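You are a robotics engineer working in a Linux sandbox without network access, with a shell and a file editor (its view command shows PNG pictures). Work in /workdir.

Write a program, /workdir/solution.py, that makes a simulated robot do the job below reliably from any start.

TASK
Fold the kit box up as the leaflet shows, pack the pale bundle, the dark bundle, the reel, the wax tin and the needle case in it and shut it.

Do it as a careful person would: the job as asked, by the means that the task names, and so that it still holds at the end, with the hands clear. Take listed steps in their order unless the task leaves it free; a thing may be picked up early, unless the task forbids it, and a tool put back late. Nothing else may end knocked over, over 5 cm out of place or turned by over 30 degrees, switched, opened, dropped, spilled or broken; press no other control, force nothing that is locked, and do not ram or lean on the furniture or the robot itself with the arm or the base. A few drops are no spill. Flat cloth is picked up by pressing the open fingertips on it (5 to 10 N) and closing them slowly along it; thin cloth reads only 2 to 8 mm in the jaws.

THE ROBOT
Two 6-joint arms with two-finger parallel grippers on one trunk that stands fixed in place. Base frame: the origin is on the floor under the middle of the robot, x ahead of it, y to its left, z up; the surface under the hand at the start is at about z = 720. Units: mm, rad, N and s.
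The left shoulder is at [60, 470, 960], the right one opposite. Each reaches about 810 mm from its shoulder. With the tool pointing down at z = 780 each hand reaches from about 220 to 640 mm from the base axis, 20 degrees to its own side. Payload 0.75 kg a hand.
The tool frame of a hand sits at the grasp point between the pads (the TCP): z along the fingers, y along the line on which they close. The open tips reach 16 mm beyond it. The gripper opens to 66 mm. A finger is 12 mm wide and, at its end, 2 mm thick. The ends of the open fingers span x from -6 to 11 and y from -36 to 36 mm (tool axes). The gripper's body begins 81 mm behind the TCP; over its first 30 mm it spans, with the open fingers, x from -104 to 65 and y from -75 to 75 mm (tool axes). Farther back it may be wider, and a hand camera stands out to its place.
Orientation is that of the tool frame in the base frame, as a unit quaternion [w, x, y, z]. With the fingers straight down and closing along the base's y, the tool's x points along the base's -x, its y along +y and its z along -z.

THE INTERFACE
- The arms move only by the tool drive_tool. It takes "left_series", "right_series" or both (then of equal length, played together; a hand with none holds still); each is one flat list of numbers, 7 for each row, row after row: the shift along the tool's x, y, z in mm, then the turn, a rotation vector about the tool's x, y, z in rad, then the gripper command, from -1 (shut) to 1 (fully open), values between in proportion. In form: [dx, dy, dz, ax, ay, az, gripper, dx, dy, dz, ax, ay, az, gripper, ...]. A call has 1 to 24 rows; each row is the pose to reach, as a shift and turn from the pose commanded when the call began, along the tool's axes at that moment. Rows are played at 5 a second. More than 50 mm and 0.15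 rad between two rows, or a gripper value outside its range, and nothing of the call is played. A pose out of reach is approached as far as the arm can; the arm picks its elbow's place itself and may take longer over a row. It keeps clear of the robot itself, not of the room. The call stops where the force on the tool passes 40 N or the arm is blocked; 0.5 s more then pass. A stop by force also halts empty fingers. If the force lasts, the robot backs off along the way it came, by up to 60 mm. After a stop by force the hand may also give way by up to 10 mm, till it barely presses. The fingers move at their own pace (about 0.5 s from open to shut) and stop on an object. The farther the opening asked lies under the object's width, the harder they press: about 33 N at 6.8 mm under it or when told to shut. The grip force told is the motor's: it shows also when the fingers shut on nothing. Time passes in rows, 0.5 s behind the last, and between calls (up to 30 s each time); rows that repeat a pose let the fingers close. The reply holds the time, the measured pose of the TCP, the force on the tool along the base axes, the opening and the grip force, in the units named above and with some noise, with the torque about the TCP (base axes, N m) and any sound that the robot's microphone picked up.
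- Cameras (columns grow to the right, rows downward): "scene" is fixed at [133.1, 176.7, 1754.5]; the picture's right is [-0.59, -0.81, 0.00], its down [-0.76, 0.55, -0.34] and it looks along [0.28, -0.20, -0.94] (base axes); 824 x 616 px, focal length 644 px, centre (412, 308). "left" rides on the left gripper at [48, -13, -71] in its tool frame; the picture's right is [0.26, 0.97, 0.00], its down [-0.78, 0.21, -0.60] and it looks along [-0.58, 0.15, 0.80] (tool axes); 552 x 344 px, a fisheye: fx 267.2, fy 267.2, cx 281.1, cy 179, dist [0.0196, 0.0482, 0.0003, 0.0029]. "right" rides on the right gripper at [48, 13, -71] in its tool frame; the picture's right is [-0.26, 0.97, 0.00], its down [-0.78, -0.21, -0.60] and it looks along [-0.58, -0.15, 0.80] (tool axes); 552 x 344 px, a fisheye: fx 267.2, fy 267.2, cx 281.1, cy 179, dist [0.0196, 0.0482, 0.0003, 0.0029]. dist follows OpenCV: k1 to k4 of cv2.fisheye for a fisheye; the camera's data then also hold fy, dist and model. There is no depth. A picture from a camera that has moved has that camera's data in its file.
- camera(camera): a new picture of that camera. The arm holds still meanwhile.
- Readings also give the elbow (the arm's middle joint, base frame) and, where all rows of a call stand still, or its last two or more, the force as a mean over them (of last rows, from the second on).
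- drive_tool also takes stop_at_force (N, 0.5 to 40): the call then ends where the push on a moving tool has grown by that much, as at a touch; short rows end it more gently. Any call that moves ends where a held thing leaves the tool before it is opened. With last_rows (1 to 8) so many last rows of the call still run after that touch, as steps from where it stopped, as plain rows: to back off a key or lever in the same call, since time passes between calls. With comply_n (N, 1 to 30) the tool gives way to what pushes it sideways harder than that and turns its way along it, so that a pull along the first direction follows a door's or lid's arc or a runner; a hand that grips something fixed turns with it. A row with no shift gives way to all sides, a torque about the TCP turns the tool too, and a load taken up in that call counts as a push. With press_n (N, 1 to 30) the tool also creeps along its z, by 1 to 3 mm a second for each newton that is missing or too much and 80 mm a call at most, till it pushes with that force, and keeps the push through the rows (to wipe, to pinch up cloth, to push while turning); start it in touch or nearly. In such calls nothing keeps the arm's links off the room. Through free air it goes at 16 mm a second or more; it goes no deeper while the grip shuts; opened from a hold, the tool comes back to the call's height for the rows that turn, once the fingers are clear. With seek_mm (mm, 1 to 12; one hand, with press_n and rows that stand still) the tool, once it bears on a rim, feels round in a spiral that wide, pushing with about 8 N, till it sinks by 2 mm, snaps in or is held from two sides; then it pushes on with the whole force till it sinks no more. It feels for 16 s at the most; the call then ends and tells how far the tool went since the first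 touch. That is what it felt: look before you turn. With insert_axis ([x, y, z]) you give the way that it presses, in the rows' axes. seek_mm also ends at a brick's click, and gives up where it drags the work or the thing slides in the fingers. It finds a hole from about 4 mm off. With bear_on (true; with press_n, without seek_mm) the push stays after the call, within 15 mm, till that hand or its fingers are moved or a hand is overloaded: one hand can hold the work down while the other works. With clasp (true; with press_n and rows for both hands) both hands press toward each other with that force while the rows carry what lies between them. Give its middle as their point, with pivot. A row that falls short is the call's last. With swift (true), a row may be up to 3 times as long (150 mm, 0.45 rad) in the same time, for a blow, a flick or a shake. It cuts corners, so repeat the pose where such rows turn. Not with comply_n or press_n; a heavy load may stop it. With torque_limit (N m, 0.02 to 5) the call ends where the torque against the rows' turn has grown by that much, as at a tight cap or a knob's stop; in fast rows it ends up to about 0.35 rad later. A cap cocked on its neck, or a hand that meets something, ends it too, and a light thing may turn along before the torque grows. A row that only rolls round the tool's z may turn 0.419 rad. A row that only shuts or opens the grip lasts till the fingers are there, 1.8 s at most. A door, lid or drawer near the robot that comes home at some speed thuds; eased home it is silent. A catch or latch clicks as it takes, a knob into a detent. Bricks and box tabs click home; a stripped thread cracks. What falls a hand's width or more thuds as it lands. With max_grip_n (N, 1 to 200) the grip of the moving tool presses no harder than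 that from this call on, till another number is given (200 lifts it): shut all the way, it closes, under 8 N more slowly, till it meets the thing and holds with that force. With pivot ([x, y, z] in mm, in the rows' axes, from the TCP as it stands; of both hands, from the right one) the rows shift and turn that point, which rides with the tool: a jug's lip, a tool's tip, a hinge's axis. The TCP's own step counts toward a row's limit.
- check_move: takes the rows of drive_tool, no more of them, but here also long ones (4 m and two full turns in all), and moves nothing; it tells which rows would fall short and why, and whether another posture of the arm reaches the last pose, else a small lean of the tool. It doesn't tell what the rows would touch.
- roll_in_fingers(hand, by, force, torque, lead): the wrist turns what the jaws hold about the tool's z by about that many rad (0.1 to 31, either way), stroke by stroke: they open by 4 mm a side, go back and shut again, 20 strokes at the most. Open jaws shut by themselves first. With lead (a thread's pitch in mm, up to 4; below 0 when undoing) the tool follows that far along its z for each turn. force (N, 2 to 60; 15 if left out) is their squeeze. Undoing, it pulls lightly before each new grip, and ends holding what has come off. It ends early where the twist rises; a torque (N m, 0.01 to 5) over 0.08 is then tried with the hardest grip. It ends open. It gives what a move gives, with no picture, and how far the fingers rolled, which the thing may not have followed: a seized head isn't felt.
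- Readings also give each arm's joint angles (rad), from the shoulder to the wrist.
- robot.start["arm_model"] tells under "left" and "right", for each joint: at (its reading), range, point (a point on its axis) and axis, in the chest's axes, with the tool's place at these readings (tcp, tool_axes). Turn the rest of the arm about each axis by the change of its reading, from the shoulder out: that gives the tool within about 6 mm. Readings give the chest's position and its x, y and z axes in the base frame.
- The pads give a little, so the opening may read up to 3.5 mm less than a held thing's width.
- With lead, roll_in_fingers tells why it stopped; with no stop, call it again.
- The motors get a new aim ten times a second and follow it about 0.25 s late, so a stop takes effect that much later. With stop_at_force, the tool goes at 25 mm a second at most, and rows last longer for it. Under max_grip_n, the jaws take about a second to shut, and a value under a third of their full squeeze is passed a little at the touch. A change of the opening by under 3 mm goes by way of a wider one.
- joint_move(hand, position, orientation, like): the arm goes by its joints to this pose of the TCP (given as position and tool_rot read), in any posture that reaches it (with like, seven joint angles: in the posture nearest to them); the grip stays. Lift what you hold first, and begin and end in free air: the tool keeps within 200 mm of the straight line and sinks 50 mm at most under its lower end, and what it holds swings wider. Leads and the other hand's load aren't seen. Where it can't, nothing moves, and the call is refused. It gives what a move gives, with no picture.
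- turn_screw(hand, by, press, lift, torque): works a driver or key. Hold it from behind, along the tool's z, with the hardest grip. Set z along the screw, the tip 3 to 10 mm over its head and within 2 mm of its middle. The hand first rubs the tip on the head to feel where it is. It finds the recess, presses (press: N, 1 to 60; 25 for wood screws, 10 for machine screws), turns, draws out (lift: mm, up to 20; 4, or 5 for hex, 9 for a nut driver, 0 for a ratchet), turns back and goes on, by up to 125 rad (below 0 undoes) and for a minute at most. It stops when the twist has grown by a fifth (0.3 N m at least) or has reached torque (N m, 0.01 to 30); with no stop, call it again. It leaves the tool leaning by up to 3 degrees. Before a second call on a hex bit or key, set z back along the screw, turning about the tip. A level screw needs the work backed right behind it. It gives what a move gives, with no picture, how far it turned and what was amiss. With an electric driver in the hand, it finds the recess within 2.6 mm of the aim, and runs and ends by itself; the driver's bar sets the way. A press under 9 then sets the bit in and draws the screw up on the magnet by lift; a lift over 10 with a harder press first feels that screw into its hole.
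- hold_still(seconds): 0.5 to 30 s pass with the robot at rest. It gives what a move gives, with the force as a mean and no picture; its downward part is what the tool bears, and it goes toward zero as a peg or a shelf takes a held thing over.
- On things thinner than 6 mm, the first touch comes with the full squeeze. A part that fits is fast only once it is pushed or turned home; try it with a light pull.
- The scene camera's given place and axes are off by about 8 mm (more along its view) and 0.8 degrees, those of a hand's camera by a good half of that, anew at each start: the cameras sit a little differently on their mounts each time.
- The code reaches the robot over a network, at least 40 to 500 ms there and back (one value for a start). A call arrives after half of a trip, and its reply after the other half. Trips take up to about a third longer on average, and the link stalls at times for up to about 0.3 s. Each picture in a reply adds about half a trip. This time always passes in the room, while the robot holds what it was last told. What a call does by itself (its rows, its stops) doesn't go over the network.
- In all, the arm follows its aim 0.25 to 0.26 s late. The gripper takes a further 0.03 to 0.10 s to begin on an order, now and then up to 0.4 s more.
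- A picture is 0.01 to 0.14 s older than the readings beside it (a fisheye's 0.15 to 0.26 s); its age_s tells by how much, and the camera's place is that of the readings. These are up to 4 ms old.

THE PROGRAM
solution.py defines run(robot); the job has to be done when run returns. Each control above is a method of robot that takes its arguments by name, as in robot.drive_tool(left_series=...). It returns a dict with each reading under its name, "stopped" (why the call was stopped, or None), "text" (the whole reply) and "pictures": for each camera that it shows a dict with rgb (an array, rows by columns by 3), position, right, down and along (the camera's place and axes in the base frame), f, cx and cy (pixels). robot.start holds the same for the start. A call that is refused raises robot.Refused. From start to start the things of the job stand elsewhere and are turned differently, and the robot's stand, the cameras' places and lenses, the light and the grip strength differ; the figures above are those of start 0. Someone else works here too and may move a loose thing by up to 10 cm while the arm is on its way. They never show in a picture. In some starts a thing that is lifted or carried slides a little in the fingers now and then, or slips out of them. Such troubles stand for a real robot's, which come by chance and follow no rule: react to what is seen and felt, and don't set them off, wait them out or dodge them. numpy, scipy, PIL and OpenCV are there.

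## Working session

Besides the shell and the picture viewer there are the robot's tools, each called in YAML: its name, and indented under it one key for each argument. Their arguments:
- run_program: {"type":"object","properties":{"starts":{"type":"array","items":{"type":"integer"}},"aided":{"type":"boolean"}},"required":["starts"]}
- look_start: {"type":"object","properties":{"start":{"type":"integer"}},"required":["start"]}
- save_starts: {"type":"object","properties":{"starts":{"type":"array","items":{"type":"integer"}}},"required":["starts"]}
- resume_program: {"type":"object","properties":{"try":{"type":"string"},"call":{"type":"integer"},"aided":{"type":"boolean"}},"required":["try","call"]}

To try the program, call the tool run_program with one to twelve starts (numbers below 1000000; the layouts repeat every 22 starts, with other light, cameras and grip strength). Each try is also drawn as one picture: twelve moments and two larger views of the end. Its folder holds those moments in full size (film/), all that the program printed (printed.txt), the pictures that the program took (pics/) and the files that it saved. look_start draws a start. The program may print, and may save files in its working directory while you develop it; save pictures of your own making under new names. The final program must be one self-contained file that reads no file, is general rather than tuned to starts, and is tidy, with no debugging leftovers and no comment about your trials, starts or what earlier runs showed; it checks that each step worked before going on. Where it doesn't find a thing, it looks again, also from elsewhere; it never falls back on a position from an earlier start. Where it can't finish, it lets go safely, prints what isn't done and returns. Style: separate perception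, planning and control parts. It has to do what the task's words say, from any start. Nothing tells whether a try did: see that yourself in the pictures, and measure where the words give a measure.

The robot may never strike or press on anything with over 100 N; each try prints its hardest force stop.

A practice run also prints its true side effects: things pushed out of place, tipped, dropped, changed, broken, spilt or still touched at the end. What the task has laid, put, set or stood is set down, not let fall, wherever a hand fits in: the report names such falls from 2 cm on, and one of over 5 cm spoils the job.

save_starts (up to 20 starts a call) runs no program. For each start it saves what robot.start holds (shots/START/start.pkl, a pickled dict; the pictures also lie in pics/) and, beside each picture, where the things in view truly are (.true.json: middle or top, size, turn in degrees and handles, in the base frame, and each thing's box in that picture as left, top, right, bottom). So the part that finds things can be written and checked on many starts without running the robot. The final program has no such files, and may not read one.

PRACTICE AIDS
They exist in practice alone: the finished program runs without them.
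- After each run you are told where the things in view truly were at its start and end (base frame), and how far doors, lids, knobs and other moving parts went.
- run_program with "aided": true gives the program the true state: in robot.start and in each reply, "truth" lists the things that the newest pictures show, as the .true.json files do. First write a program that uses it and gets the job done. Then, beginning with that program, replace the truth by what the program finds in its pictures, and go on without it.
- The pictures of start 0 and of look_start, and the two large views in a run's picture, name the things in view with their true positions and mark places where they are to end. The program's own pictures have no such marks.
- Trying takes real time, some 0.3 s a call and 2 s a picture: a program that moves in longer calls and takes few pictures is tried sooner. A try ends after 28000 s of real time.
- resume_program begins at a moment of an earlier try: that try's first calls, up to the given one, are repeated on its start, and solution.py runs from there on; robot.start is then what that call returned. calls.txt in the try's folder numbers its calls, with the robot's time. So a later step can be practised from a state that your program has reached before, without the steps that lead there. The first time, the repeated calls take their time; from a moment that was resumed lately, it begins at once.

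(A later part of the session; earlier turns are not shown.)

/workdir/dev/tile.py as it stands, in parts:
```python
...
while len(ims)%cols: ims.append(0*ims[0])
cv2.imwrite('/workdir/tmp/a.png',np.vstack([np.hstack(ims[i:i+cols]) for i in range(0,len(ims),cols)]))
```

run_program:
  starts: [15,9,14]
  aided: true

```text
start 15: the program ran to its end; ended at 196 s after 112 calls; force stops 0; side effects: none; picture: runs/006_start15/film.png
truly, at the start (base frame, mm): kit box middle [423.0, -22.0, 721.0], turned -12.0 degrees; pale bundle middle [467.0, 399.0, 732.0], turned -169.0 degrees; kit box inside top [423.0, -20.0, 723.0], turned -12.0 degrees; dark bundle middle [532.0, 443.0, 732.0], turned -21.0 degrees; reel middle [463.0, -301.0, 732.0], turned -7.0 degrees; wax tin middle [310.0, -220.0, 730.0], turned 170.0 degrees; needle case middle [333.0, -311.0, 729.0], turned -82.0 degrees; kit box wall top middle [393.0, -160.0, 721.0], turned to -0.0 degrees (shut 90.0, open 0.0); kit box inner wall middle [388.0, -188.0, 721.0], turned to -0.0 degrees (shut 90.0, open 0.0); kit box front wall middle [399.0, -132.0, 721.0], turned to -0.0 degrees (shut 90.0, open 0.0); kit box left front ear middle [295.0, -110.0, 721.0], turned to -0.0 degrees (shut 90.0, open 0.0); kit box right front ear middle [504.0, -154.0, 721.0], turned to -0.0 degrees (shut 90.0, open 0.0); kit box left lid wing middle [374.0, 216.0, 721.0], turned to 0.0 degrees (shut 90.0, open 0.0); kit box left back ear middle [341.0, 110.0, 721.0], turned to 0.0 degrees (shut 90.0, open 0.0); kit box lid middle [468.0, 192.0, 721.0], turned to 0.0 degrees (shut 90.0, open 0.0); kit box back wall middle [446.0, 88.0, 721.0], turned to -0.0 degrees (shut 90.0, open 0.0)
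truly, at the end (base frame, mm): kit box middle [423.0, -22.0, 721.0], turned -12.0 degrees; pale bundle middle [467.0, 399.0, 732.0], turned -169.0 degrees; kit box inside top [423.0, -20.0, 723.0], turned -12.0 degrees; dark bundle middle [532.0, 443.0, 732.0], turned -21.0 degrees; reel middle [463.0, -301.0, 732.0], turned -7.0 degrees; wax tin middle [310.0, -220.0, 730.0], turned 170.0 degrees; needle case middle [333.0, -311.0, 729.0], turned -82.0 degrees; pale slat middle [463.0, -556.0, 748.0], turned -90.0 degrees; kit box left lid wing middle [374.0, 216.0, 721.0], turned to 0.0 degrees (shut 90.0, open 0.0); kit box lid flap middle [490.0, 293.0, 721.0], turned to 0.0 degrees (shut 90.0, open 0.0); pale slat middle [463.0, -608.0, 748.0], turned -89.0 degrees; kit box inner wall middle [388.0, -188.0, 721.0], turned to -0.0 degrees (shut 90.0, open 0.0); kit box wall top middle [393.0, -160.0, 721.0], turned to -0.0 degrees (shut 90.0, open 0.0); kit box lid middle [468.0, 192.0, 721.0], turned to 0.0 degrees (shut 90.0, open 0.0); gift tray middle [450.0, 635.0, 734.0], turned -90.0 degrees; pale slat middle [463.0, -660.0, 748.0], turned -92.0 degrees
truly, parts that move: kit box wall top turns from 90 (shut) to 0 (open) degrees: -0 at the start, -0 to -0 on the way, -0 at the end; kit box inner wall turns from 90 (shut) to 0 (open) degrees: -0 at the start, -0 to -0 on the way, -0 at the end; kit box front wall turns from 90 (shut) to 0 (open) degrees: -0 at the start, -0 to -0 on the way, -0 at the end; kit box left front ear turns from 90 (shut) to 0 (open) degrees: -0 at the start, -0 to -0 on the way, -0 at the end; kit box right front ear turns from 90 (shut) to 0 (open) degrees: -0 at the start, -0 to -0 on the way, -0 at the end; kit box left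 lid wing turns from 90 (shut) to 0 (open) degrees: 0 at the start, 0 to 0 on the way, 0 at the end; kit box left back ear turns from 90 (shut) to 0 (open) degrees: 0 at the start, 0 to 0 on the way, 0 at the end; kit box lid turns from 90 (shut) to 0 (open) degrees: 0 at the start, 0 to 0 on the way, 0 at the end

start 9: the program ran to its end; ended at 193 s after 112 calls; force stops 0; side effects: none; picture: runs/006_start9/film.png
truly, at the start (base frame, mm): kit box middle [353.0, -118.0, 722.0], turned -9.0 degrees; pale bundle middle [599.0, 337.0, 732.0], turned -78.0 degrees; kit box inside top [354.0, -117.0, 723.0], turned -9.0 degrees; dark bundle middle [566.0, 121.0, 732.0], turned -5.0 degrees; reel middle [579.0, -467.0, 732.0], turned 12.0 degrees; wax tin middle [577.0, -384.0, 730.0], turned -7.0 degrees; needle case middle [416.0, -492.0, 729.0], turned -44.0 degrees; gift tray middle [450.0, 485.0, 734.0], turned -90.0 degrees; kit box inner wall middle [326.0, -286.0, 722.0], turned to -0.0 degrees (shut 90.0, open 0.0); kit box wall top middle [331.0, -258.0, 722.0], turned to -0.0 degrees (shut 90.0, open 0.0); kit box front wall middle [335.0, -229.0, 722.0], turned to -0.0 degrees (shut 90.0, open 0.0); kit box right front ear middle [441.0, -246.0, 722.0], turned to -0.0 degrees (shut 90.0, open 0.0); kit box left front ear middle [230.0, -212.0, 722.0], turned to -0.0 degrees (shut 90.0, open 0.0); kit box right side middle [459.0, -135.0, 722.0], turned to -0.0 degrees (shut 90.0, open 0.0); kit box left side middle [247.0, -101.0, 722.0], turned to -0.0 degrees (shut 90.0, open 0.0); kit box back wall middle [371.0, -7.0, 722.0], turned to -0.0 degrees (shut 90.0, open 0.0)
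truly, at the end (base frame, mm): kit box middle [353.0, -118.0, 722.0], turned -9.0 degrees; pale bundle middle [599.0, 337.0, 732.0], turned -78.0 degrees; kit box inside top [354.0, -117.0, 723.0], turned -9.0 degrees; dark bundle middle [566.0, 121.0, 732.0], turned -5.0 degrees; reel middle [579.0, -467.0, 732.0], turned 12.0 degrees; wax tin middle [577.0, -384.0, 730.0], turned -7.0 degrees; needle case middle [416.0, -492.0, 729.0], turned -44.0 degrees; kit box inner wall middle [326.0, -286.0, 722.0], turned to -0.0 degrees (shut 90.0, open 0.0); gift tray middle [450.0, 485.0, 734.0], turned -90.0 degrees; kit box wall top middle [331.0, -258.0, 722.0], turned to -0.0 degrees (shut 90.0, open 0.0); kit box front wall middle [335.0, -229.0, 722.0], turned to -0.0 degrees (shut 90.0, open 0.0); kit box right front ear middle [441.0, -246.0, 722.0], turned to -0.0 degrees (shut 90.0, open 0.0); kit box left front ear middle [230.0, -212.0, 722.0], turned to -0.0 degrees (shut 90.0, open 0.0); kit box lid flap middle [405.0, 199.0, 722.0], turned to -0.0 degrees (shut 90.0, open 0.0); kit box left lid wing middle [293.0, 117.0, 722.0], turned to -0.0 degrees (shut 90.0, open 0.0); kit box right side middle [459.0, -135.0, 722.0], turned to -0.0 degrees (shut 90.0, open 0.0)
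truly, parts that move: kit box inner wall turns from 90 (shut) to 0 (open) degrees: -0 at the start, -0 to -0 on the way, -0 at the end; kit box wall top turns from 90 (shut) to 0 (open) degrees: -0 at the start, -0 to -0 on the way, -0 at the end; kit box front wall turns from 90 (shut) to 0 (open) degrees: -0 at the start, -0 to -0 on the way, -0 at the end; kit box right front ear turns from 90 (shut) to 0 (open) degrees: -0 at the start, -0 to -0 on the way, -0 at the end; kit box left front ear turns from 90 (shut) to 0 (open) degrees: -0 at the start, -0 to -0 on the way, -0 at the end; kit box right side turns from 90 (shut) to 0 (open) degrees: -0 at the start, -0 to -0 on the way, -0 at the end; kit box left side turns from 90 (shut) to 0 (open) degrees: -0 at the start, -0 to -0 on the way, -0 at the end; kit box back wall turns from 90 (shut) to 0 (open) degrees: -0 at the start, -0 to -0 on the way, -0 at the end

start 14: the program ran to its end; ended at 197 s after 115 calls; force stops 0; side effects: none; picture: runs/006_start14/film.png
truly, at the start (base frame, mm): kit box middle [382.0, 19.0, 721.0], turned -12.0 degrees; pale bundle middle [553.0, 502.0, 732.0], turned -164.0 degrees; kit box inside top [383.0, 20.0, 723.0], turned -12.0 degrees; dark bundle middle [305.0, 445.0, 732.0], turned 53.0 degrees; reel middle [526.0, -275.0, 732.0], turned 86.0 degrees; wax tin middle [336.0, -232.0, 730.0], turned 107.0 degrees; needle case middle [420.0, -246.0, 729.0], turned -31.0 degrees; kit box back wall middle [406.0, 128.0, 721.0], turned to -0.0 degrees (shut 90.0, open 0.0); kit box lid middle [429.0, 233.0, 721.0], turned to 0.0 degrees (shut 90.0, open 0.0); kit box left back ear middle [301.0, 151.0, 721.0], turned to 0.0 degrees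 (shut 90.0, open 0.0); kit box left lid wing middle [335.0, 257.0, 721.0], turned to 0.0 degrees (shut 90.0, open 0.0); kit box front wall middle [358.0, -91.0, 721.0], turned to -0.0 degrees (shut 90.0, open 0.0); kit box wall top middle [352.0, -119.0, 721.0], turned to -0.0 degrees (shut 90.0, open 0.0); kit box inner wall middle [346.0, -147.0, 721.0], turned to -0.0 degrees (shut 90.0, open 0.0); kit box left front ear middle [254.0, -69.0, 721.0], turned to -0.0 degrees (shut 90.0, open 0.0); kit box right back ear middle [510.0, 105.0, 721.0], turned to 0.0 degrees (shut 90.0, open 0.0)
truly, at the end (base frame, mm): kit box middle [382.0, 19.0, 721.0], turned -12.0 degrees; pale bundle middle [553.0, 502.0, 732.0], turned -164.0 degrees; kit box inside top [383.0, 20.0, 723.0], turned -12.0 degrees; dark bundle middle [305.0, 445.0, 732.0], turned 53.0 degrees; reel middle [526.0, -275.0, 732.0], turned 86.0 degrees; wax tin middle [336.0, -232.0, 730.0], turned 107.0 degrees; needle case middle [420.0, -246.0, 729.0], turned -31.0 degrees; pale slat middle [413.0, -506.0, 748.0], turned -90.0 degrees; pale slat middle [413.0, -558.0, 748.0], turned -89.0 degrees; kit box lid flap middle [450.0, 333.0, 721.0], turned to 0.0 degrees (shut 90.0, open 0.0); kit box left lid wing middle [335.0, 257.0, 721.0], turned to 0.0 degrees (shut 90.0, open 0.0); kit box lid middle [429.0, 233.0, 721.0], turned to 0.0 degrees (shut 90.0, open 0.0); pale slat middle [413.0, -610.0, 748.0], turned -92.0 degrees; kit box inner wall middle [346.0, -147.0, 721.0], turned to -0.0 degrees (shut 90.0, open 0.0); kit box left back ear middle [301.0, 151.0, 721.0], turned to 0.0 degrees (shut 90.0, open 0.0); dark slat middle [585.0, -506.0, 748.0], turned -88.0 degrees
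truly, parts that move: kit box back wall turns from 90 (shut) to 0 (open) degrees: -0 at the start, -0 to -0 on the way, -0 at the end; kit box lid turns from 90 (shut) to 0 (open) degrees: 0 at the start, 0 to 0 on the way, 0 at the end; kit box left back ear turns from 90 (shut) to 0 (open) degrees: 0 at the start, 0 to 0 on the way, 0 at the end; kit box left lid wing turns from 90 (shut) to 0 (open) degrees: 0 at the start, 0 to 0 on the way, 0 at the end; kit box front wall turns from 90 (shut) to 0 (open) degrees: -0 at the start, -0 to -0 on the way, -0 at the end; kit box wall top turns from 90 (shut) to 0 (open) degrees: -0 at the start, -0 to -0 on the way, -0 at the end; kit box inner wall turns from 90 (shut) to 0 (open) degrees: -0 at the start, -0 to -0 on the way, -0 at the end; kit box left front ear turns from 90 (shut) to 0 (open) degrees: -0 at the start, -0 to -0 on the way, -0 at the end
```

```bash
cd /workdir && cat > dev/v0.py <<'E'
import numpy as np,cv2,pickle,glob
from scipy.spatial.transform import Rotation as Rot
from scipy import ndimage as ndi
np.set_printoptions(precision=1,suppress=True,linewidth=200)
def V(*a): return np.array(a,float)
def q2R(q): return Rot.from_quat([q[1],q[2],q[3],q[0]]).as_matrix()
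def rot(ax,deg): return Rot.from_rotvec(np.radians(deg)*np.array(ax,float)/np.linalg.norm(ax)).as_matrix()
def project(pic,X):
    r=np.hypot(X[...,0],X[...,1])+1e-9
    if pic.get('model')=='fisheye':
        t=np.arctan2(r,X[...,2]);k=pic['dist'];t=np.minimum(t,1.5);t2=t*t
        s=t*(1+t2*(k[0]+t2*(k[1]+t2*(k[2]+t2*k[3]))))/r
    else: s=1/np.maximum(X[...,2],1)
    return np.stack([pic['cx']+pic['f']*s*X[...,0],pic['cy']+pic.get('fy',pic['f'])*s*X[...,1]],-1)
def campose(pic):
    R=np.stack([pic['right'],pic['down'],pic['along']],1);u,_,v=np.linalg.svd(R)
    return np.array(pic['position'],float),u@v
HALF=[(0,342.5),(60,342.5),(73,300.5),(77,300.5),(77,294),(120.5,275),(120.5,190),(103,164),(90,150),(77,143),(77,137.7),(81.5,137.7),(84.5,141),(120,141),(131.5,121),(131.5,83.2),(133,83.2),(133,-83.2),(131.5,-83.2),(131.5,-123),(120,-142),(84.5,-142),(79,-138),(79,-144.4),(76,-193),(0,-194)]
def samples(poly,step=5):
    P=[];N=[]
    for a,b in zip(poly[:-1],poly[1:]):
        a=V(*a);b=V(*b);L=np.linalg.norm(b-a)
        if L<12: continue
        n=int(L/step);t=(b-a)/L
        for s in np.linspace(3,L-3,n): P.append(a+t*s);N.append([-t[1],t[0]])
    P=np.array(P);N=np.array(N)
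    return np.r_[P,P*[-1,1]],np.r_[N,N*[-1,1]]
def fit(pic,c,R,P2,N2,th=2.5,sched=(30,30,20,20,12,12,8,5,3,3,3),ret=False,prior=True):
    "c,R camera in box frame"
    im=pic['rgb'].astype(np.float32);S=im[...,0]-im[...,2];L=im.sum(2);ch=S/(L+30)
    S=cv2.GaussianBlur(S,(0,0),.8);ch=cv2.GaussianBlur(ch,(0,0),1);L=cv2.GaussianBlur(L,(0,0),1)
    N=np.c_[N2,0*N2[:,0]];Tn=np.c_[N2[:,1],-N2[:,0],0*N2[:,0]];c0,R0=c.copy(),R.copy()
    for w in sched:
        P=np.c_[P2,np.where(((c[:2]-P2)*N2).sum(1)>0,0,th)]
        f=lambda P,c,R:project(pic,(P-c)@R)
        u=f(P,c,R);t=f(P+Tn,c,R)-u;t/=np.linalg.norm(t,axis=1)[:,None]+1e-9;n=np.c_[-t[:,1],t[:,0]]
        n*=np.sign(((f(P+N,c,R)-u)*n).sum(1))[:,None]
        s=np.arange(-w-4,w+4.1,.5);xy=(u[:,None]+s[None,:,None]*n[:,None]).astype(np.float32)
        g=lambda I:cv2.remap(I,xy[...,0],xy[...,1],cv2.INTER_LINEAR,borderMode=cv2.BORDER_CONSTANT,borderValue=np.nan)
        a,k,l=g(S),g(ch),g(L)
        G=a[:,6:-10]-a[:,10:-6];ok=(k[:,:-16]>.12)&(k[:,16:]<.04)&(l[:,16:]>130)&(l[:,:-16]>130)
        G=np.nan_to_num(G);Gm=np.where(ok,G*(1-.3*(s[8:-8]/w)**2),0);i=np.clip(Gm.argmax(1),1,G.shape[1]-2);j=np.arange(len(i))
        good=(Gm[j,i]>10)&(((P-c)@R)[:,2]>20)
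        d=s[8:-8][i]+.25*np.clip((G[j,i-1]-G[j,i+1])/np.minimum(G[j,i-1]-2*G[j,i]+G[j,i+1],-1e-3),-1,1)
        J=np.stack([((f(P,c+e,R)-u)*n).sum(1) for e in np.eye(3)]+[((f(P,c,rot(e,.1)@R)-u)*n).sum(1)*10 for e in np.eye(3)],1)
        x=np.zeros(6);pr=np.diag(1/V(12,12,12,4,4,4)**2)*(1 if w<6 else 30)*prior
        x0=np.r_[c-c0,Rot.from_matrix(R@R0.T).as_rotvec(degrees=True)]
        for it in range(6):
            r=d-J@x;W=good/(1+(r/(w/4*(2 if it<2 else 1)))**2)**2
            Hs=J.T@(J*W[:,None]);x=np.linalg.solve(Hs+pr+1e-9*np.eye(6),J.T@(W*d)-pr@x0)
        c=c+x[:3];R=Rot.from_rotvec(x[3:],degrees=True).as_matrix()@R
    r=d-J@x;inl=good&(abs(r)<1.2)
    return c,R,dict(n=inl.sum(),good=good.sum(),rms=np.sqrt((r[inl]**2).mean()) if inl.any() else 9,H=Hs,u=u,inl=inl,r=r,P=P)
def boxpose(T):
    M={'left back ear':(-107.1,111.8),'back wall':(0,112.2),'left side':(-107.2,0),'front wall':(0,-112.2),'wall top':(0,-141.2),'inner wall':(0,-169.6),'right front ear':(107.1,-112.3),'left lid wing':(-96.9,222.7),'lid':(0,219.3),'left front ear':(-107.1,-112.3),'right back ear':(107.1,111.8),'right lid wing':(96.9,222.7),'lid flap':(0,321.6),'right side':(107.2,0),'':(0,0)}
    a=[];b=[]
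    for n,t in T.items():
        if n.startswith('kit box') and n[8:] in M and abs(t.get('now',0))<3: a.append(M[n[8:]]);b.append(t['centre'][:2])
    a=np.array(a);b=np.array(b);a0=a-a.mean(0);b0=b-b.mean(0)
    y=np.degrees(np.arctan2((a0[:,0]*b0[:,1]-a0[:,1]*b0[:,0]).sum(),(a0*b0).sum()));Q=rot([0,0,1],y)
    return np.r_[b.mean(0)-Q[:2,:2]@a.mean(0),720],Q
def ortho(pic,c,R,k=2.5,z=2.5):
    u,v=np.meshgrid(np.arange(360,-210,-1/k),np.arange(150,-150,-1/k))
    m=project(pic,(np.stack([v,u,0*u+z],-1)-c)@R).astype(np.float32)
    return cv2.remap(pic['rgb'],m[...,0],m[...,1],cv2.INTER_CUBIC)
E
cat > dev/cal1.py <<'E'
from v0 import *
P2,N2=samples(HALF)
out={}
for run in sorted(glob.glob('/workdir/runs/006_*')):
    D=pickle.load(open(run+'/rec.pkl','rb'));C,Q=boxpose(D['T']);print(run,C)
    c0,R0=campose(D['scene']);c,R,i=fit(D['scene'],Q.T@(c0-C),Q.T@R0,P2,N2,sched=(20,12,8,5,3,3));print('scene',Q@c+C-c0,i['n'],i['rms'])
    if '15' in run: cv2.imwrite('/workdir/tmp/o.png',cv2.convertScaleAbs(ortho(D['scene'],c,R),alpha=1.5)[...,::-1])
    for r in D['rec']:
        c0,R0=campose(r['pic']);c,R,i=fit(r['pic'],Q.T@(c0-C),Q.T@R0,P2,N2)
        r['fit']=(c,R,i)
        h=r['h'];p=V(*r['last'][h+'_position']);Rt=q2R(r['last'][h+'_tool_rot']);tip=p+Rt[:,2]*16
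        tt=C+Q@(c+R@R0.T@(tip-c0))
        if '15' in run: print(h[0],i['n'],i['good'],round(i['rms'],2),'tip err',tt-tip,'rot(tool)',Rt.T@Rot.from_matrix(Q@R@R0.T).as_rotvec(degrees=True),'cmd err',p-r['cp'])
    D['box']=(C,Q);out[run]=D
pickle.dump(out,open('/workdir/tmp/cal.pkl','wb'))
E
cd dev && python3 cal1.py
```

```text
/workdir/runs/006_start14 [382.1  18.7 720. ]
scene [-19.3  11.    3.8] 282 0.3546623408344373
/workdir/runs/006_start15 [422.7 -22.  720. ]
scene [-19.8   2.5  -4.5] 276 0.3194373829915808
l 54 63 0.31 tip err [ 2.  -5.1 -1.6] rot(tool) [-0.9 -1.5 -0.7] cmd err [0.8 0.6 2.9]
l 98 114 0.29 tip err [ 2.1 -6.4  1.3] rot(tool) [ 2.2 -0.3  1.3] cmd err [-0.4  1.  -7.6]
l 126 130 0.26 tip err [-5.  -6.3  1.3] rot(tool) [-3.3  0.4  0.2] cmd err [ 1.7  1.2 -6.8]
l 110 122 0.27 tip err [ -2.2 -16.9   7.7] rot(tool) [ 2.7 -1.7  0.8] cmd err [0.6 0.8 1.3]
l 101 109 0.27 tip err [-8.3 -2.2  3.1] rot(tool) [-0.5  0.3  2.1] cmd err [ -2.    3.2 -13.6]
l 92 106 0.3 tip err [  2.9 -13.3   3.4] rot(tool) [ 2.8 -2.4  0.8] cmd err [-0.5  1.4  1.6]
l 103 112 0.31 tip err [ -2.5 -15.8   3.6] rot(tool) [ 0.2 -3.3  0.8] cmd err [ 1.2 -0.1 -6.4]
l 103 117 0.36 tip err [-10.4 -10.    2.3] rot(tool) [-0.5 -1.1  2.2] cmd err [-2.   2.5  2.7]
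l 80 90 0.25 tip err [-5.5 -6.   7.5] rot(tool) [-1.8  1.1  0.9] cmd err [2.2 2.1 2. ]
l 80 94 0.37 tip err [-8.5 -7.7  1.6] rot(tool) [ 0.3 -0.7  2.5] cmd err [  0.1   0.2 -11.2]
l 101 109 0.21 tip err [ -3.8 -12.3   3. ] rot(tool) [-3.4 -1.4  0. ] cmd err [0.7 1.6 2.5]
l 116 121 0.33 tip err [-2.4 -0.5  4.6] rot(tool) [-1.8  3.2 -0.4] cmd err [-1.2  0.7  2.1]
l 132 145 0.33 tip err [-3.2 -3.4  4.3] rot(tool) [-1.6  2.1  1.4] cmd err [-0.2  2.4 -8. ]
l 117 123 0.29 tip err [-5.7 -3.9  2.4] rot(tool) [-1.4  1.8  1.7] cmd err [ 0.9  1.6 -8.3]
l 150 158 0.3 tip err [ -0.3 -14.3   6.7] rot(tool) [ 2.4 -2.9 -0.7] cmd err [0.7 0.  1.7]
l 165 175 0.26 tip err [-11.7  -3.1  -2.6] rot(tool) [-0.3  1.9  2.2] cmd err [-1.2 -0.5 -2.7]
l 124 138 0.29 tip err [-8.9 -8.8  2.9] rot(tool) [-1.3  0.5  2.2] cmd err [-0.5  1.9  3. ]
l 148 168 0.4 tip err [-5.3 -7.5 -0.4] rot(tool) [-1.9 -1.1  1.7] cmd err [ 0.9  0.1 -5.4]
l 121 123 0.24 tip err [-8.7  2.4 -5.4] rot(tool) [0.3 3.2 1. ] cmd err [-0.5 -0.   2. ]
l 120 132 0.26 tip err [  0.1 -15.9  11.7] rot(tool) [2.3 3.2 0.4] cmd err [ 1.   1.1 -7.2]
l 136 152 0.37 tip err [-4.5 -5.5  7.4] rot(tool) [-3.   3.  -1.2] cmd err [-0.1 -0.8  2.9]
l 143 161 0.28 tip err [-2.7 -6.8  0.8] rot(tool) [-2.9 -2.1 -0.4] cmd err [ 0.3  1.  -8.8]
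l 87 93 0.27 tip err [-6.5 -3.6  0.5] rot(tool) [-1.5  0.3  1.8] cmd err [ 2.5 -0.7  5.7]
l 86 93 0.25 tip err [  0.1 -12.5   5.7] rot(tool) [ 2.  -0.9  1.2] cmd err [0.5 1.9 1.3]
l 133 147 0.35 tip err [ 3.7 -2.4 -5.8] rot(tool) [ 3.  -2.1 -0.1] cmd err [ -1.6   0.9 -10.7]
l 125 135 0.26 tip err [  2.3 -14.3   7.4] rot(tool) [ 4.2 -0.6 -0.5] cmd err [ 1.3 -0.7 -8.1]
r 99 110 0.33 tip err [-2.9  5.4  2.8] rot(tool) [-1.1 -1.7  0.2] cmd err [-2.7 -2.2  3.1]
r 90 95 0.35 tip err [-3.3  4.9  7. ] rot(tool) [ 0.2 -0.2  0.5] cmd err [0.7 0.2 2.7]
r 62 65 0.18 tip err [-5.6 -3.1  1.3] rot(tool) [ 0.6 -0.7  0.6] cmd err [2.5 1.9 5.4]
r 177 185 0.27 tip err [ 1.9 -7.4  6.1] rot(tool) [-1.6  0.6  0.3] cmd err [ 0.2  1.5 -6.6]
r 136 143 0.38 tip err [-2.8  1.5  7.2] rot(tool) [0.5 1.1 1. ] cmd err [-0.4  0.9 -5.2]
r 175 185 0.42 tip err [-2.2 -2.5  9. ] rot(tool) [-0.1  1.2  0.9] cmd err [-0.9 -0.5  1.6]
r 157 169 0.27 tip err [-7.5 -0.8  2.4] rot(tool) [ 0.3 -0.6  0.6] cmd err [0.  0.8 2.1]
r 225 239 0.31 tip err [-0.4 -6.9  6.8] rot(tool) [-0.9  1.2  0.6] cmd err [ 0.1  0.9 -3.6]
r 86 101 0.25 tip err [-0.6  3.9  8.6] rot(tool) [0.6 0.5 0.8] cmd err [1.1 2.3 2.7]
r 160 164 0.36 tip err [-7.5 -4.3  2.7] rot(tool) [-0.6  0.9  0.3] cmd err [-0.6 -2.9 -3.7]
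r 56 59 0.18 tip err [-5.5 -3.9 -1.1] rot(tool) [ 0.1 -0.3 -0. ] cmd err [ 0.8 -1.6  4.6]
r 138 142 0.3 tip err [ 6.7 -5.4  6.8] rot(tool) [-2.  -0.   0.7] cmd err [ 0.8 -0.4  2.5]
r 138 139 0.28 tip err [-3.2 -4.9  6.5] rot(tool) [-0.9  1.3  0.8] cmd err [ -2.3   0.2 -11.2]
r 101 115 0.29 tip err [-2.4  5.2  8.9] rot(tool) [ 0.7 -0.3  1.1] cmd err [ 1.7 -0.7 -3.6]
r 133 146 0.36 tip err [-4.9  4.6  4.4] rot(tool) [ 0.5 -0.7  0.8] cmd err [-1.4 -0.3  2.4]
r 122 124 0.29 tip err [-6.5 -2.1  0.7] rot(tool) [0.3 0.2 0.5] cmd err [ 0.3 -1.1 -9.6]
r 142 152 0.3 tip err [-5.4 -1.8  6.4] rot(tool) [0.2 1.  0.9] cmd err [ 0.4 -3.1 -7.2]
r 101 120 0.27 tip err [-2.1  8.1  6.7] rot(tool) [ 0.5 -0.6  1. ] cmd err [ 2.4 -0.3  3.8]
r 207 219 0.31 tip err [-2.9 -6.2  5.2] rot(tool) [-0.5  1.1  0.6] cmd err [-0.4 -0.4  2.5]
r 224 238 0.32 tip err [-1.4 -7.4  7. ] rot(tool) [-1.2  1.1  0.6] cmd err [-0.3  1.5 -3.4]
r 128 131 0.34 tip err [-6.7  0.4  1.6] rot(tool) [-0.1 -1.   0.6] cmd err [-0.1 -1.3  2.2]
r 69 81 0.21 tip err [-3.2 -1.2  5.1] rot(tool) [0.2 1.8 0.8] cmd err [ -1.5  -5.5 -10.8]
r 153 161 0.36 tip err [ 6.1 -5.9  2.2] rot(tool) [-2.  -0.6  0.7] cmd err [-1.2 -0.  -0.2]
r 159 161 0.24 tip err [-3.2 -6.3  5.6] rot(tool) [-1.2  1.   0.7] cmd err [-1.2 -0.1 -8.5]
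r 170 175 0.26 tip err [-7.9 -3.9  3.7] rot(tool) [-1.3  0.7  0.4] cmd err [-0.3  1.6 -4.5]
r 188 192 0.28 tip err [-4.2 -6.3  3.3] rot(tool) [-0.1  1.   0.6] cmd err [-2.2 -3.5  3.5]
/workdir/runs/006_start9 [ 353.2 -118.2  720. ]
scene [ -7.2 -10.6   6.9] 276 0.35882266346454156
```

```bash
cd /workdir/dev && cat > cal2.py <<'E'
from v0 import *
out=pickle.load(open('/workdir/tmp/cal.pkl','rb'))
acc=0;W=0;k=2.8
u,v=np.meshgrid(np.arange(360,-210,-1/k),np.arange(150,-150,-1/k))
for run,D in out.items():
  for r in D['rec']:
    c,R,i=r['fit']
    if i['n']<100: continue
    X=np.stack([v,u,0*u+2.5],-1)-c;d=np.linalg.norm(X,axis=-1)
    m=project(r['pic'],X@R).astype(np.float32)
    im=cv2.remap(r['pic']['rgb'],m[...,0],m[...,1],cv2.INTER_LINEAR).astype(np.float32)
    dark=cv2.morphologyEx((im.sum(2)<170).astype(np.uint8),cv2.MORPH_OPEN,np.ones((19,19),np.uint8))
    w=(1-cv2.dilate(dark,np.ones((25,25),np.uint8)))*(c[2]/d)**3*(150/d)**4*(R[:,2]@np.moveaxis(X,-1,-2)>0)
    acc=acc+im*w[...,None];W=W+w
im=np.clip(acc/(W[...,None]+1e-9)*1.3,0,255).astype(np.uint8)[...,::-1].copy()
np.save('/workdir/tmp/mosaic.npy',im)
for x,y in HALF:
    for s in(1,-1): cv2.circle(im,(int((360-y)*k),int((150-s*x)*k)),2,(0,0,255),-1)
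for y in range(-200,351,10):
    x=int((360-y)*k);cv2.line(im,(x,0),(x,12 if y%50==0 else 5),(0,255,0))
    if y%50==0: cv2.putText(im,str(y),(x,28),0,.45,(0,255,0))
for y in range(-150,151,10):
    x=int((150-y)*k);cv2.line(im,(0,x),(12 if y%50==0 else 5,x),(0,255,0))
    if y%50==0: cv2.putText(im,str(y),(18,x),0,.45,(0,255,0))
cv2.imwrite('/workdir/tmp/a.png',im)
E
python3 cal2.py
```

```text
(no output)
```

View /workdir/tmp/a.png

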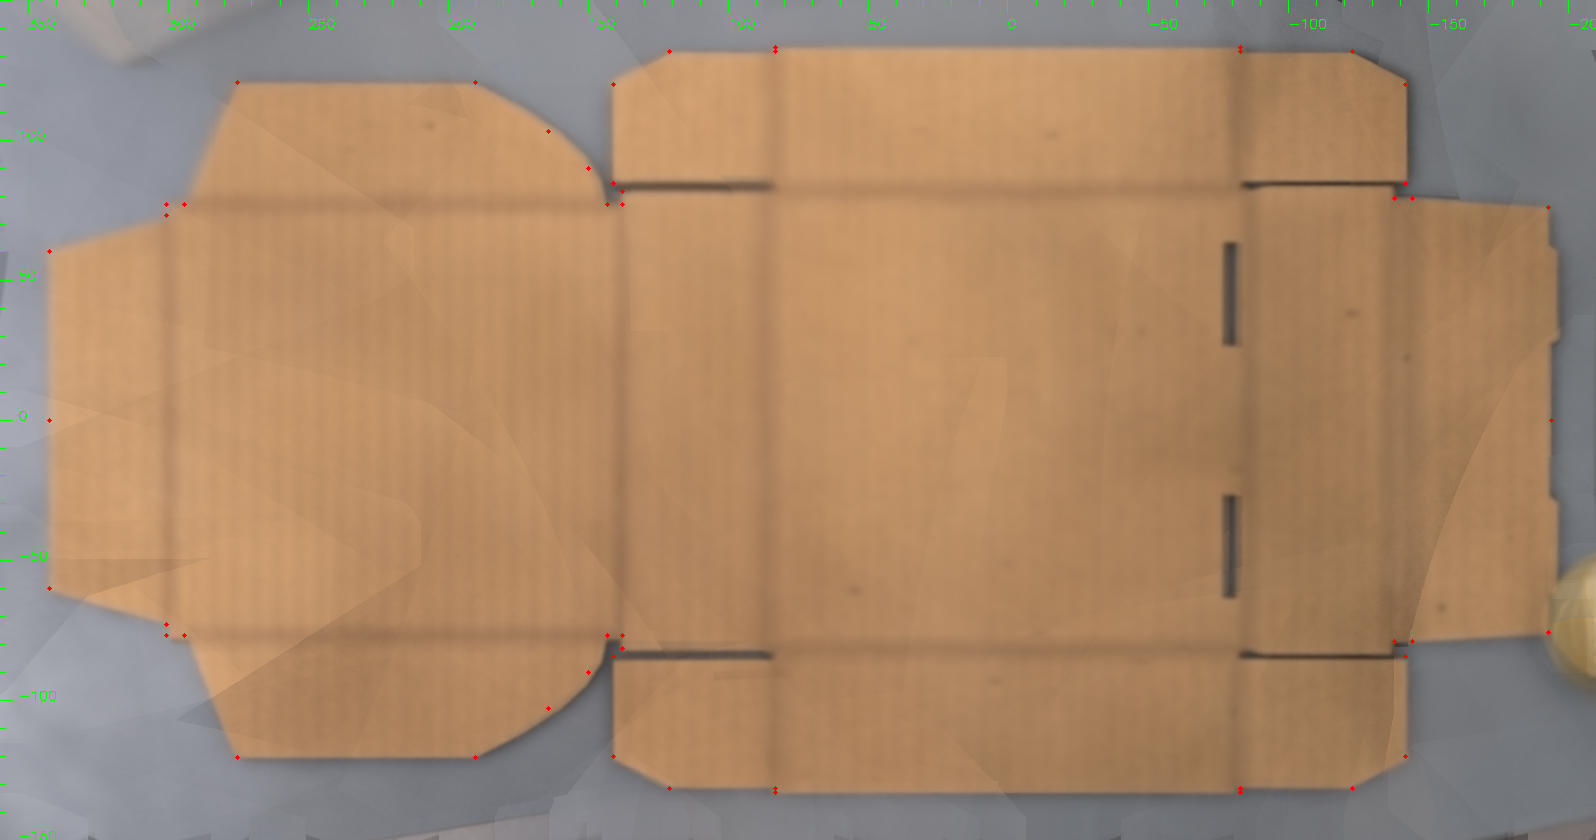

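```bash
cd /workdir/dev && python3 - <<'E'
s=open('v0.py').read()
import re
s=re.sub(r"HALF=.*","HALF=[(0,342.5),(60.3,342.5),(73,300.5),(78,300.5),(78,292),(120.5,275),(120.5,190),(104,163),(91,149),(78,143),(77,137.7),(81.5,137.7),(85,141),(120,141),(131.5,121),(131.5,83.2),(133,83.2),(133,-83.2),(131.5,-83.2),(131.5,-123),(120.3,-142.5),(85,-142.5),(79.3,-138),(79.3,-144.4),(76,-193.5),(61,-193.5),(59,-196.4),(30,-196.4),(28,-193.5),(0,-193.5)]",s)
open('v0.py','w').write(s)
E
python3 cal1.py >/dev/null; cat > kin0.py <<'E'
from v0 import *
IDX=[0,1,3,4,5,6]
def fk(m,q):
    "returns tcp,R,axes,points (base frame)"
    R=np.eye(3);t=np.zeros(3);ax=[];pt=[]
    for k,j in enumerate(IDX):
        a=R@V(*m['axis'][j]);a/=np.linalg.norm(a);p=R@V(*m['point'][j])+t;ax.append(a);pt.append(p+V(0,0,960))
        D=Rot.from_rotvec(a*(q[k]-m['at'][j])).as_matrix();R=D@R;t=D@(t-p)+p
    u,_,v=np.linalg.svd(np.array(m['tool_axes']).T)
    return R@V(*m['tcp'])+t+V(0,0,960),R@u@v,np.array(ax),np.array(pt)
def grav(p,R,ax,pt):
    S,E,Wc=pt[1],pt[2],pt[4]
    ms=[(.79,S+(E-S)*.68,1),(.32,E+(Wc-E)*.35,2),(.41,E+(Wc-E)*.84,3),(.115,Wc+R[:,2]*47,4),(.7,p+R@V(-15,0,-110),5)]
    return np.array([sum(m*9.81*np.cross(c-pt[j],[0,0,-1])@ax[j]/1000 for m,c,l in ms if l>=j) for j in range(6)])
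E
cat > cal3.py <<'E'
from kin0 import *
out=pickle.load(open('/workdir/tmp/cal.pkl','rb'))
np.set_printoptions(precision=2)
run=[r for r in out if '15' in r][0];D=out[run];C,Q=D['box']
ql=None
for r in D['rec'][:26]:
    h=r['h'];q=np.array(r['last'][h+'_joint angles'])[IDX];p,R,ax,pt=fk(D['model'][h],q)
    c0,R0=campose(r['pic']);c,Rc,i=r['fit'];c=C+Q@c;Rc=Q@Rc
    J=np.r_[np.cross(ax,c0-pt).T,ax.T];e=np.r_[c-c0,Rot.from_matrix(Rc@R0.T).as_rotvec()]
    print(h[0],np.degrees(np.linalg.solve(J,e)),grav(p,R,ax,pt)[1:],np.sign(q-ql).astype(int) if ql is not None else '',round(q[4],1),np.round(p-r['last'][h+'_position'],1));ql=q
E
python3 cal3.py
```

```text
l [ 1.23  1.13 -2.56 -2.22  0.7   2.68] [ 8.76  3.44 -0.21 -0.1   0.  ]  1.4 [ 0.  -0.8  0.6]
l [ 0.64  0.95 -2.48 -1.98  0.98  1.67] [ 8.03  3.15 -0.06  0.01 -0.01] [ 1 -1  1 -1 -1  1] 0.8 [ 0.5  0.3 -0.1]
l [ 2.28 -0.2  -0.15 -3.32 -0.3   3.3 ] [ 8.27  3.32 -0.07  0.03  0.01] [ 1  1 -1 -1  1 -1] 1.2 [ 0.1 -0.3  0.5]
l [ 1.86  0.52 -1.69 -2.84 -0.12  2.01] [8.89 3.47 0.31 0.02 0.02] [ 1  1 -1 -1 -1  1] 1.0 [0.4 0.1 0.1]
l [ 1.6  -0.67  0.48 -2.61 -0.3   1.52] [ 7.91  3.61 -0.11  0.34  0.01] [-1 -1  1  1 -1 -1] 0.6 [ 0.1  0.  -0. ]
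l [ 2.21  0.4  -0.77 -3.35 -1.03  2.94] [ 6.93  2.94  0.23 -0.13 -0.01] [-1 -1  1 -1  1  1] 1.1 [0.2 0.4 0.3]
l [ 2.7   0.62 -0.64 -3.57 -0.54  3.7 ] [ 6.83  3.13  0.27 -0.02 -0.02] [ 1 -1  1 -1 -1 -1] 1.0 [0.6 0.2 0.2]
l [ 1.83 -0.35  0.37 -2.93 -0.73  2.05] [ 8.17  3.67  0.02  0.43 -0.01] [-1  1 -1  1 -1 -1] 0.5 [-0.2 -0.3  0.2]
l [ 1.7  -0.7   0.85 -3.7  -0.56  3.05] [ 8.91  3.87  0.1   0.27 -0.05] [ 1  1 -1 -1  1 -1] 0.9 [-0.  -0.1 -0.4]
l [ 1.49  0.13 -0.92 -1.94  0.21  0.98] [ 7.87  3.67 -0.01  0.43  0.04] [-1 -1  1  1 -1  1] 0.5 [-0.8 -0.2 -0.4]
l [ 2.1   0.14  0.19 -3.61 -0.88  3.46] [ 8.76  3.49  0.24  0.06 -0.04] [-1  1 -1 -1  1 -1] 1.1 [0.2 0.4 0.2]
l [ 1.7  -1.29  1.8  -3.78 -1.16  2.82] [ 9.1   3.78 -0.04  0.06 -0.01] [-1  1 -1  1  1 -1] 1.4 [0.9 0.3 0.2]
l [ 1.84 -0.62  0.81 -4.19 -0.52  3.27] [ 7.77  3.36  0.02  0.16 -0.03] [-1 -1  1 -1 -1  1] 0.8 [0.3 0.1 0.3]
l [ 1.99 -0.57  0.72 -4.2  -0.68  3.41] [ 7.64  3.33 -0.07  0.22 -0.02] [ 1 -1  1  1 -1  1] 0.7 [-0.3  0.3  0.1]
l [ 1.88  0.52 -1.48 -3.02 -0.47  2.46] [ 8.86  3.52  0.35 -0.12 -0.01] [ 1  1 -1 -1  1  1] 1.4 [0.4 0.4 0.3]
l [ 2.22 -0.94  1.14 -3.75 -1.39  2.8 ] [ 5.88  3.14 -0.24  0.08 -0.01] [-1 -1  1  1 -1 -1] 0.6 [ 0.  -0.2 -0.1]
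l [ 2.15 -0.57  0.89 -5.58 -0.48  4.85] [ 7.16  3.37 -0.01  0.36 -0.05] [ 1  1 -1 -1 -1  1] 0.4 [-0.3  0.2 -0.4]
l [ 2.36 -0.21  0.06 -3.1  -1.    2.65] [ 6.74  3.2  -0.08  0.15  0.02] [-1 -1  1  1  1  1] 0.8 [-0.1 -0.1  0.2]
l [ 1.36 -1.03  1.68 -3.44 -1.18  1.54] [ 8.6   3.53 -0.41 -0.01 -0.  ] [-1  1 -1  1  1 -1] 1.0 [ 0.2 -0.  -0.1]
l [ 1.69 -0.22 -0.73 -3.48 -0.43  2.43] [ 7.17  3.05  0.31 -0.17  0.06] [ 1 -1  1 -1 -1 -1] 1.0 [ 0.   0.1 -0.2]
l [ 2.09 -0.55  0.66 -3.85 -0.13  3.26] [ 9.07  3.72  0.16 -0.   -0.01] [-1  1 -1  1  1  1] 1.5 [ 0.1  0.4 -0.3]
l [ 2.26 -0.6   0.86 -3.15 -1.58  3.01] [ 8.37  3.5   0.02 -0.04 -0.  ] [-1 -1  1  1 -1  1] 1.4 [ 0.2  0.2 -0. ]
l [ 1.39 -0.05 -0.52 -2.5   0.31  1.31] [ 8.48  3.44 -0.17  0.17  0.04] [ 1  1  1  1 -1 -1] 0.8 [-0.2  0.6 -0.6]
l [ 1.57 -0.17 -0.33 -3.05 -1.24  1.98] [9.22 3.69 0.19 0.19 0.04] [ 1  1 -1 -1  1  1] 0.8 [-0.3  0.1 -0.2]
l [ 1.34  1.56 -2.7  -3.64  0.55  2.48] [ 9.05  3.5  -0.17 -0.13 -0.03] [-1  1 -1  1  1  1] 1.4 [0.1 0.4 0.7]
l [ 1.85  0.38 -1.28 -3.3  -0.65  2.5 ] [ 7.59  3.26  0.32 -0.22  0.02] [ 1 -1  1 -1 -1 -1] 1.4 [-0.1  0.2  0.1]
```

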